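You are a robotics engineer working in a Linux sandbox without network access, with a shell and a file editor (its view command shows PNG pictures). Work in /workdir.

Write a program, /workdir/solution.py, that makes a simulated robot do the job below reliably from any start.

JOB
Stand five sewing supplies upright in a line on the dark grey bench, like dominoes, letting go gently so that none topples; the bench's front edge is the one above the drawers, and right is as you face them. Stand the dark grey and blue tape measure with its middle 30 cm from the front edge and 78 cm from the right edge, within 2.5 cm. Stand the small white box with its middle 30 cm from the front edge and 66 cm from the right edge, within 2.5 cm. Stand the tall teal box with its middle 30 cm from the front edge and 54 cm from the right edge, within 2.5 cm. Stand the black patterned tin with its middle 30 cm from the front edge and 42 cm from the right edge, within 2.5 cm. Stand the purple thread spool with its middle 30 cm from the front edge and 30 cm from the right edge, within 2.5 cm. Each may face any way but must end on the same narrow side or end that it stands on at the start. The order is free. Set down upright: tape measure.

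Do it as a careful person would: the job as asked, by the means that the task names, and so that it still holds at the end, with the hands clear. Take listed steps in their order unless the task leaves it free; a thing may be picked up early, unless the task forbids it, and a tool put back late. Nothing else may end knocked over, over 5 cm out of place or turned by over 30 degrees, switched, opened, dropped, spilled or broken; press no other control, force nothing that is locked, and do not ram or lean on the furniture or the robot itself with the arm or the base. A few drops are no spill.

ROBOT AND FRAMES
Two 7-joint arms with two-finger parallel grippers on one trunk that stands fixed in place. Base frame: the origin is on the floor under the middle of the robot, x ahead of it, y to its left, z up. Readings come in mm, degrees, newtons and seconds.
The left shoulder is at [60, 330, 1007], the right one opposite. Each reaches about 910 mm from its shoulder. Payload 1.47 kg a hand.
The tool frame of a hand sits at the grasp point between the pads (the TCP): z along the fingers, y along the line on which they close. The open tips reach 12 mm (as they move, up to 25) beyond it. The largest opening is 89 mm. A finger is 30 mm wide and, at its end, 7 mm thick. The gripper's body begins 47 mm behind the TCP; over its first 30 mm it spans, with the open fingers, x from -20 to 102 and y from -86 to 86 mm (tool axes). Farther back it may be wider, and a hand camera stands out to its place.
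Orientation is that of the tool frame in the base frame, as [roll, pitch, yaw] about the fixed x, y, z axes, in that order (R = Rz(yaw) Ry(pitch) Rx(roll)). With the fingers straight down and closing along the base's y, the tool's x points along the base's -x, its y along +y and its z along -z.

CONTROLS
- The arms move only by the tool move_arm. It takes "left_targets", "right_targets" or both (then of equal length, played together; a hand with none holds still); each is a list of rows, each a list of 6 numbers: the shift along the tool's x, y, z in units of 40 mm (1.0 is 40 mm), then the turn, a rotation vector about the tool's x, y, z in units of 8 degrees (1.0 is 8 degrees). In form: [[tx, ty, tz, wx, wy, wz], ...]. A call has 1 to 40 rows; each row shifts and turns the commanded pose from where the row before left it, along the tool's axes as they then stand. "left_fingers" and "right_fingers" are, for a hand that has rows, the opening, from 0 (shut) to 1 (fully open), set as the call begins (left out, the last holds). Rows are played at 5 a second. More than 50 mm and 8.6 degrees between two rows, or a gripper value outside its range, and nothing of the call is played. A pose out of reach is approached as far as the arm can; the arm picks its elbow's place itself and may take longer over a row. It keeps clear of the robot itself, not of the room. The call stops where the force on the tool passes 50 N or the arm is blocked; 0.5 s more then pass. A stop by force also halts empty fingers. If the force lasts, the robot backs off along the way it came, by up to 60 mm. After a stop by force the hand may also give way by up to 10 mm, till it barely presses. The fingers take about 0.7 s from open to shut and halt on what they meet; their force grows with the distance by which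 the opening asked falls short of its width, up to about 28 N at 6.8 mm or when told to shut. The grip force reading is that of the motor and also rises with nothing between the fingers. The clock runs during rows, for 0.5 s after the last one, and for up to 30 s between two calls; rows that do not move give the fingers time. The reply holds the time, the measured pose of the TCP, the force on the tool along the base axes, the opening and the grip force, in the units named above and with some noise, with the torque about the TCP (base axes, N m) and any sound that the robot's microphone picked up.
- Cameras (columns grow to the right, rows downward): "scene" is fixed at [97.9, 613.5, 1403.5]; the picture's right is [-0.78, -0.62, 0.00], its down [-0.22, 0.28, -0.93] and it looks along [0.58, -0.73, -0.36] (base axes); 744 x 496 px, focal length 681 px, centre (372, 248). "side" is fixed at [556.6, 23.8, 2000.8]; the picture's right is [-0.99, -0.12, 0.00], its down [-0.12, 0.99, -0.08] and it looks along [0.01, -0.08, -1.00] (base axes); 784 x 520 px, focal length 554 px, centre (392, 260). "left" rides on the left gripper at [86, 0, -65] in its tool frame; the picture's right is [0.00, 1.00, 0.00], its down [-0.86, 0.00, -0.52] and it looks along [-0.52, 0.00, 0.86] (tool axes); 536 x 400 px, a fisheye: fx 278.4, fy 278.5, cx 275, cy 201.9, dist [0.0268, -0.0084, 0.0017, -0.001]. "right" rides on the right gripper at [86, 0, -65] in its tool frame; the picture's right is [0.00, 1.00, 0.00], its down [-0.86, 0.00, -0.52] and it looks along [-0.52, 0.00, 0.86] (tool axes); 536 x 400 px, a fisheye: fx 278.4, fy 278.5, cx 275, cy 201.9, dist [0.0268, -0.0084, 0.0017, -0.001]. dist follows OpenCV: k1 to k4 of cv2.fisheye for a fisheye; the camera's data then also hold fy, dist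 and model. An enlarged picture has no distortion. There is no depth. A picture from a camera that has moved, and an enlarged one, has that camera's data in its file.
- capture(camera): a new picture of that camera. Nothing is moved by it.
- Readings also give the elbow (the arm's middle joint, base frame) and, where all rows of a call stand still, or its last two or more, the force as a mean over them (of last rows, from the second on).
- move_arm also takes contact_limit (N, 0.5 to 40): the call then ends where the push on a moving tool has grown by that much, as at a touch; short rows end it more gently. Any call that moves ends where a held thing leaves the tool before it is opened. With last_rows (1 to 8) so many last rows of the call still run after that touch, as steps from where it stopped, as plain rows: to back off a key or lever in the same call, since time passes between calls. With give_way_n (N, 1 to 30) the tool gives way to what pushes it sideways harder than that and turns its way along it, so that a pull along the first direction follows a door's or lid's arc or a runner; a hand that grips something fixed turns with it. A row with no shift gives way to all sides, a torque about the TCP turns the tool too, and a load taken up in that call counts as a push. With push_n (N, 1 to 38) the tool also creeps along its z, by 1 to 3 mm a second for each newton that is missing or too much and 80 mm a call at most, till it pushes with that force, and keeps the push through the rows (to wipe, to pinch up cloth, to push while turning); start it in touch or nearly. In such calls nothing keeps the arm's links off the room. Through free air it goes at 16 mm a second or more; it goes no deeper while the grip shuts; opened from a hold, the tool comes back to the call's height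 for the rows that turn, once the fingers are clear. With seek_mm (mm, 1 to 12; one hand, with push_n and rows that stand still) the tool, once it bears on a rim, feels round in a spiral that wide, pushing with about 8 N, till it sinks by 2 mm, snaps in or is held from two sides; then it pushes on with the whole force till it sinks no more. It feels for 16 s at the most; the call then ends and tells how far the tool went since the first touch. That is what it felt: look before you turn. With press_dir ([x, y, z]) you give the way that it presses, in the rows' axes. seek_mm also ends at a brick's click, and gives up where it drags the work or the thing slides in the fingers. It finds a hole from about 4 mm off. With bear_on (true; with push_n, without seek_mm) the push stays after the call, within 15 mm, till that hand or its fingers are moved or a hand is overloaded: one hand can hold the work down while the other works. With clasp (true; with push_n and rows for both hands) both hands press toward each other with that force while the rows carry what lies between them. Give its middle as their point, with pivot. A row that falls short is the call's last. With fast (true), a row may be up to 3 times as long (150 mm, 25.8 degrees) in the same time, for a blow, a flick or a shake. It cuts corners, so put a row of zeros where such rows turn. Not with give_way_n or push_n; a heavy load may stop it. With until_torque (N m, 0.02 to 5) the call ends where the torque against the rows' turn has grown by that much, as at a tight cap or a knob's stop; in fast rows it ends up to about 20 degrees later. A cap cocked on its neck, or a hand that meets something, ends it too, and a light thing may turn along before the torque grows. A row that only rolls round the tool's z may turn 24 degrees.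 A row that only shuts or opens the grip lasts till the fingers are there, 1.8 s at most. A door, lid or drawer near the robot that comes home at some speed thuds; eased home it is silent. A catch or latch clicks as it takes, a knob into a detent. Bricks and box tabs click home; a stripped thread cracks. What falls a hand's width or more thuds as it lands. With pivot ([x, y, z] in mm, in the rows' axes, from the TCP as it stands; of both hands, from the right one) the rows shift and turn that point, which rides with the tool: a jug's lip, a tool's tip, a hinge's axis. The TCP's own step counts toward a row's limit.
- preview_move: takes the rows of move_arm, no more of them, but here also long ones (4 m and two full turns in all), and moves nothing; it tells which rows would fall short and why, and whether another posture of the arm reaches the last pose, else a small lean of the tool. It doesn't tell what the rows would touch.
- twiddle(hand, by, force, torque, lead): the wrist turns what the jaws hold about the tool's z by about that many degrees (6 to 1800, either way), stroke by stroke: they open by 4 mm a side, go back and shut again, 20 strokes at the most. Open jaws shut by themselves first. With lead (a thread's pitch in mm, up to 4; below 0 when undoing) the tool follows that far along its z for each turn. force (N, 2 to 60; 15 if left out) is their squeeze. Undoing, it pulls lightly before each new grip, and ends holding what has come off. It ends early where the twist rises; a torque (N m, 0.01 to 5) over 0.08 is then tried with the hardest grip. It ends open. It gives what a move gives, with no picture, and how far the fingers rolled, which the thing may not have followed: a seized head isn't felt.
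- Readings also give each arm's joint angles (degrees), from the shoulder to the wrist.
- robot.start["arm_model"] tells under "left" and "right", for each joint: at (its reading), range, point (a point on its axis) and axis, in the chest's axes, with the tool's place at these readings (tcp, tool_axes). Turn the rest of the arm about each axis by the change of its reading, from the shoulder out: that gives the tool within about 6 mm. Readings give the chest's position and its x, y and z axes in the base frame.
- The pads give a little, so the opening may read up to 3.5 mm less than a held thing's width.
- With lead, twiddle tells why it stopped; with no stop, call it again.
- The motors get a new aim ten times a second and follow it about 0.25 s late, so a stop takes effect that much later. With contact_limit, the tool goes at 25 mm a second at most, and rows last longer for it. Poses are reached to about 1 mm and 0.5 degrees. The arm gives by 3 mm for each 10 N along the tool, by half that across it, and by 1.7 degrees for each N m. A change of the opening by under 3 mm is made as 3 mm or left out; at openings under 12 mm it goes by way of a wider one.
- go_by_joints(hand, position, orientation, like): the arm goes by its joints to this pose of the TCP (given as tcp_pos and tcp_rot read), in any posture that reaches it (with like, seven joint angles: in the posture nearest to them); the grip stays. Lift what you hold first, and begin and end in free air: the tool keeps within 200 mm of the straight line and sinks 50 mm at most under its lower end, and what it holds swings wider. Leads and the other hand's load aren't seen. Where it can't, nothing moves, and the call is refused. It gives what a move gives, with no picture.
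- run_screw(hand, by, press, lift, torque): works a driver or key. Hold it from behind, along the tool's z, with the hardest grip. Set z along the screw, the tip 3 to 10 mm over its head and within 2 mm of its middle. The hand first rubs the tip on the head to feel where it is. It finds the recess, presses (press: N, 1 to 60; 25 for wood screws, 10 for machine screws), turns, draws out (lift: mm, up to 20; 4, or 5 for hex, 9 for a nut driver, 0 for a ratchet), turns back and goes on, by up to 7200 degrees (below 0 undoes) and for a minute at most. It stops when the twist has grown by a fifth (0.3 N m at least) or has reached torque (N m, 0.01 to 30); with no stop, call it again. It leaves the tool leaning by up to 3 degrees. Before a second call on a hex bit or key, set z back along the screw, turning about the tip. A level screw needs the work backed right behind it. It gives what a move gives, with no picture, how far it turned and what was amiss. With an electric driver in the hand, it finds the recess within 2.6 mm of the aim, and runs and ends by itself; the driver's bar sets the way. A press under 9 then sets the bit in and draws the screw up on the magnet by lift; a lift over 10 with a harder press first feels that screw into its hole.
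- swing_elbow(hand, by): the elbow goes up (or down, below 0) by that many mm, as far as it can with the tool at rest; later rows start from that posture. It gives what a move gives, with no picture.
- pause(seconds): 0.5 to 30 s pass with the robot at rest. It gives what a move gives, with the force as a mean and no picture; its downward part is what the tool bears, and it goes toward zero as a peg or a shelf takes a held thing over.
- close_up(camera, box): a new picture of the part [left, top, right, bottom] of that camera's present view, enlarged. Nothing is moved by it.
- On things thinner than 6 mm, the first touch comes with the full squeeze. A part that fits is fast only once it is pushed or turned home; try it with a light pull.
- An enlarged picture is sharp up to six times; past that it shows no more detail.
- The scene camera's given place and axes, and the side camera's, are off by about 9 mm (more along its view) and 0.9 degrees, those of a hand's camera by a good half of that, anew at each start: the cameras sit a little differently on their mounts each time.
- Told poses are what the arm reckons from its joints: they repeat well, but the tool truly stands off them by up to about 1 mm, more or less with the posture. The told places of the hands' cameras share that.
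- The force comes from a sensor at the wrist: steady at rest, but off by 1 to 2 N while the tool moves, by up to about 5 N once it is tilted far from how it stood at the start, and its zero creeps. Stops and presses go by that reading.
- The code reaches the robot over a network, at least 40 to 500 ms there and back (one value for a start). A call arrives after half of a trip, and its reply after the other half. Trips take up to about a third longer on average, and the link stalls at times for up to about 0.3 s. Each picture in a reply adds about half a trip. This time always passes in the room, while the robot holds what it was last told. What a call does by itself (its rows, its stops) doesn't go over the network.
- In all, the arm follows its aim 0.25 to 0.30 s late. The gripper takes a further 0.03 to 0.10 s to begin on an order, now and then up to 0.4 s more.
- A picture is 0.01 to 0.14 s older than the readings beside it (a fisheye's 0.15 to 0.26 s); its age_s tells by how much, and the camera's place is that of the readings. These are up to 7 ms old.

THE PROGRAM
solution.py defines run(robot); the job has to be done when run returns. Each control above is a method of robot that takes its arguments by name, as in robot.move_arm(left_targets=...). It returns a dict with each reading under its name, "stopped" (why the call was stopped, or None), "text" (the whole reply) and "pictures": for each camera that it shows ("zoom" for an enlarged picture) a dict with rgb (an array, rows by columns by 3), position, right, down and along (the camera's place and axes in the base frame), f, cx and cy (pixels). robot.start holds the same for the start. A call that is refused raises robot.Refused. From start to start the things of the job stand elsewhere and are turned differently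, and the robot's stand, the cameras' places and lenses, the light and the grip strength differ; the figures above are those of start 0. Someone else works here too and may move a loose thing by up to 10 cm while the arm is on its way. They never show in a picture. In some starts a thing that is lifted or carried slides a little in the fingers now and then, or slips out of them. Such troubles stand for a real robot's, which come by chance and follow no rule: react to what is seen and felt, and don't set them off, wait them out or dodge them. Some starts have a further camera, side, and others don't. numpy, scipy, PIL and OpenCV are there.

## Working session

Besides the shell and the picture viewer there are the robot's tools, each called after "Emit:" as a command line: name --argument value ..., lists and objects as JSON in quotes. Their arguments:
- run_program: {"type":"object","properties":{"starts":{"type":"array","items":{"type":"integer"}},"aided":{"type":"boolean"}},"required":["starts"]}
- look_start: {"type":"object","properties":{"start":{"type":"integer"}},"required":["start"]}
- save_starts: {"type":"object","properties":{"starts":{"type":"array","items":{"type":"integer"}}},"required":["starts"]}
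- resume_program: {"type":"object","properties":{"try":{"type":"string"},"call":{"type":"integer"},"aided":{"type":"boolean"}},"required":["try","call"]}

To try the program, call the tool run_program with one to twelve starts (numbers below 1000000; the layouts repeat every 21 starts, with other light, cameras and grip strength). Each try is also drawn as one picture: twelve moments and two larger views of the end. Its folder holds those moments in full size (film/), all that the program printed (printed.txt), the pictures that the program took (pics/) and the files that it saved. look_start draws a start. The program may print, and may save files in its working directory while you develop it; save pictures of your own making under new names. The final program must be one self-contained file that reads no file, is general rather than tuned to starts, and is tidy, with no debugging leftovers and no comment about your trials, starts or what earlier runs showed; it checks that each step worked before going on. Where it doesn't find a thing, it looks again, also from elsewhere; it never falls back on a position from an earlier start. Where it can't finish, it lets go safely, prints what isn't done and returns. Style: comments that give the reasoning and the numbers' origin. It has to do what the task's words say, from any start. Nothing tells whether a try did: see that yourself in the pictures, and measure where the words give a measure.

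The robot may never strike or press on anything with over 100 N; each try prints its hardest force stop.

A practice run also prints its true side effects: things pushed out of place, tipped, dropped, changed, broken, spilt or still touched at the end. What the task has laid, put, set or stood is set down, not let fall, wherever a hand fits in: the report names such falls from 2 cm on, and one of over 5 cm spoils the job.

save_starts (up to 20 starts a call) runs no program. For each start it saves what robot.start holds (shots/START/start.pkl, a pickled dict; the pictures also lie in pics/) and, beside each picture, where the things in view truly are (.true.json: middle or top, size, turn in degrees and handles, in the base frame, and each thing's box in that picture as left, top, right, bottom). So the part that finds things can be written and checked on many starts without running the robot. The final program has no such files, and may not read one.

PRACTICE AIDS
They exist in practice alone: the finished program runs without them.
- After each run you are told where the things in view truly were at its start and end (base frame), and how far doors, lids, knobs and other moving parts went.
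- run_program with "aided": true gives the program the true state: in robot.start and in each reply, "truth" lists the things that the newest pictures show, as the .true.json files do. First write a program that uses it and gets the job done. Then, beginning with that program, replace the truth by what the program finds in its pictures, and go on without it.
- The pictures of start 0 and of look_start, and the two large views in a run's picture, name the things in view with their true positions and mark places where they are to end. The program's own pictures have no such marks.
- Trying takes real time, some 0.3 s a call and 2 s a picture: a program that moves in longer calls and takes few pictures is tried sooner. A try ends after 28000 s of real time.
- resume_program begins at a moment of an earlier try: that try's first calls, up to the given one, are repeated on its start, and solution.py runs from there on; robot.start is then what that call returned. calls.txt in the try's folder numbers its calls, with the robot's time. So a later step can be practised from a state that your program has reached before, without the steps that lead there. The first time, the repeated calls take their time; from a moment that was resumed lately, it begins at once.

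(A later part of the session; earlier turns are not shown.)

View /tmp/chk418.png

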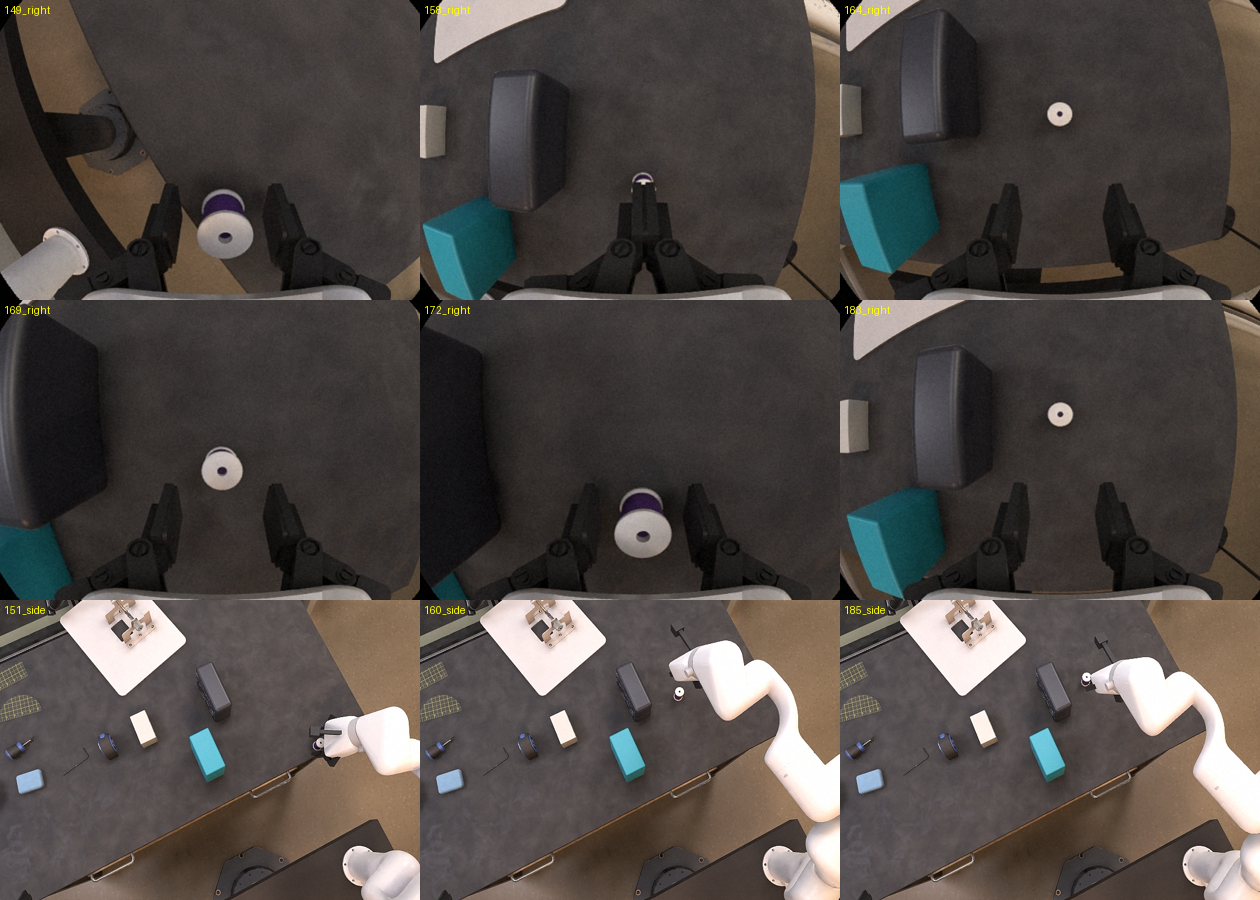

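View /tmp/chk421.png

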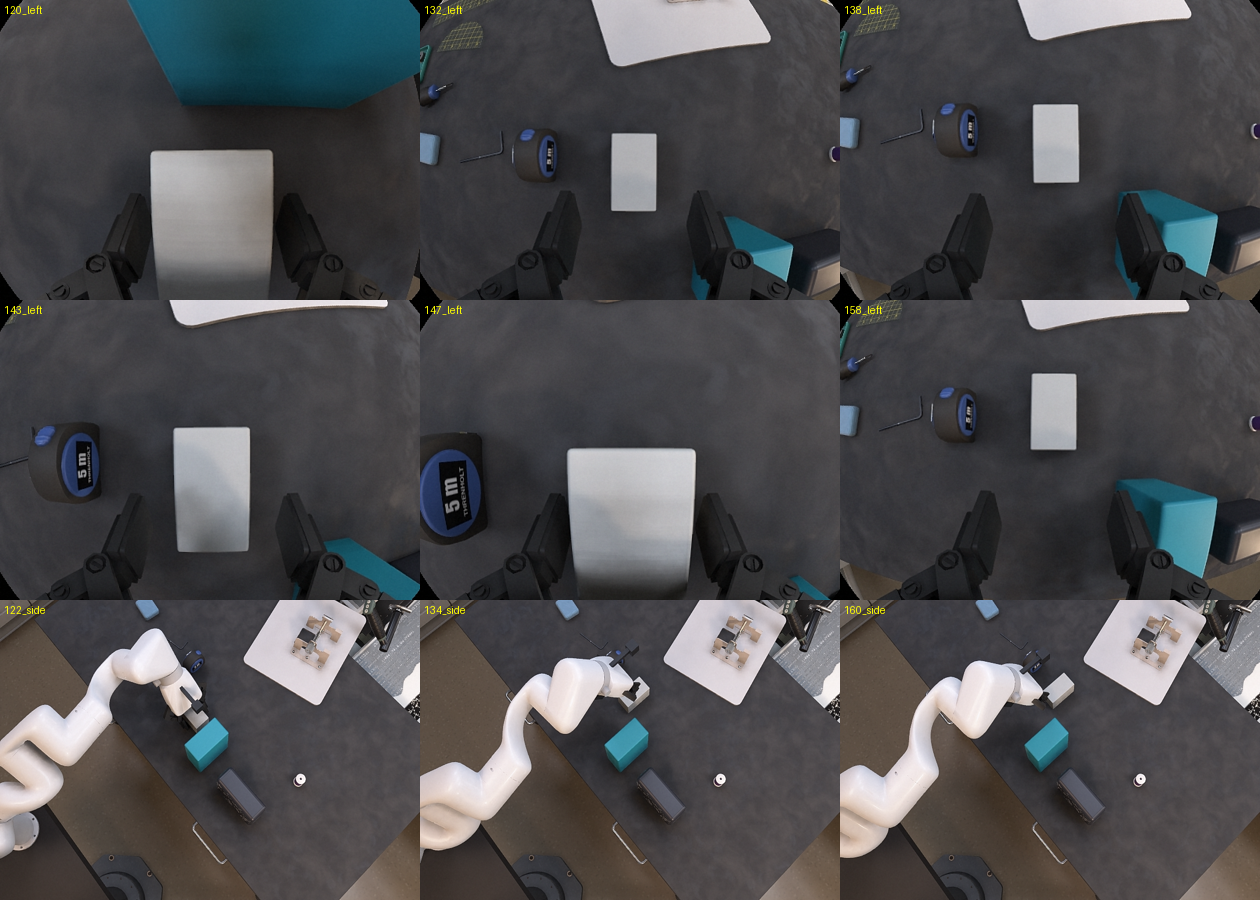

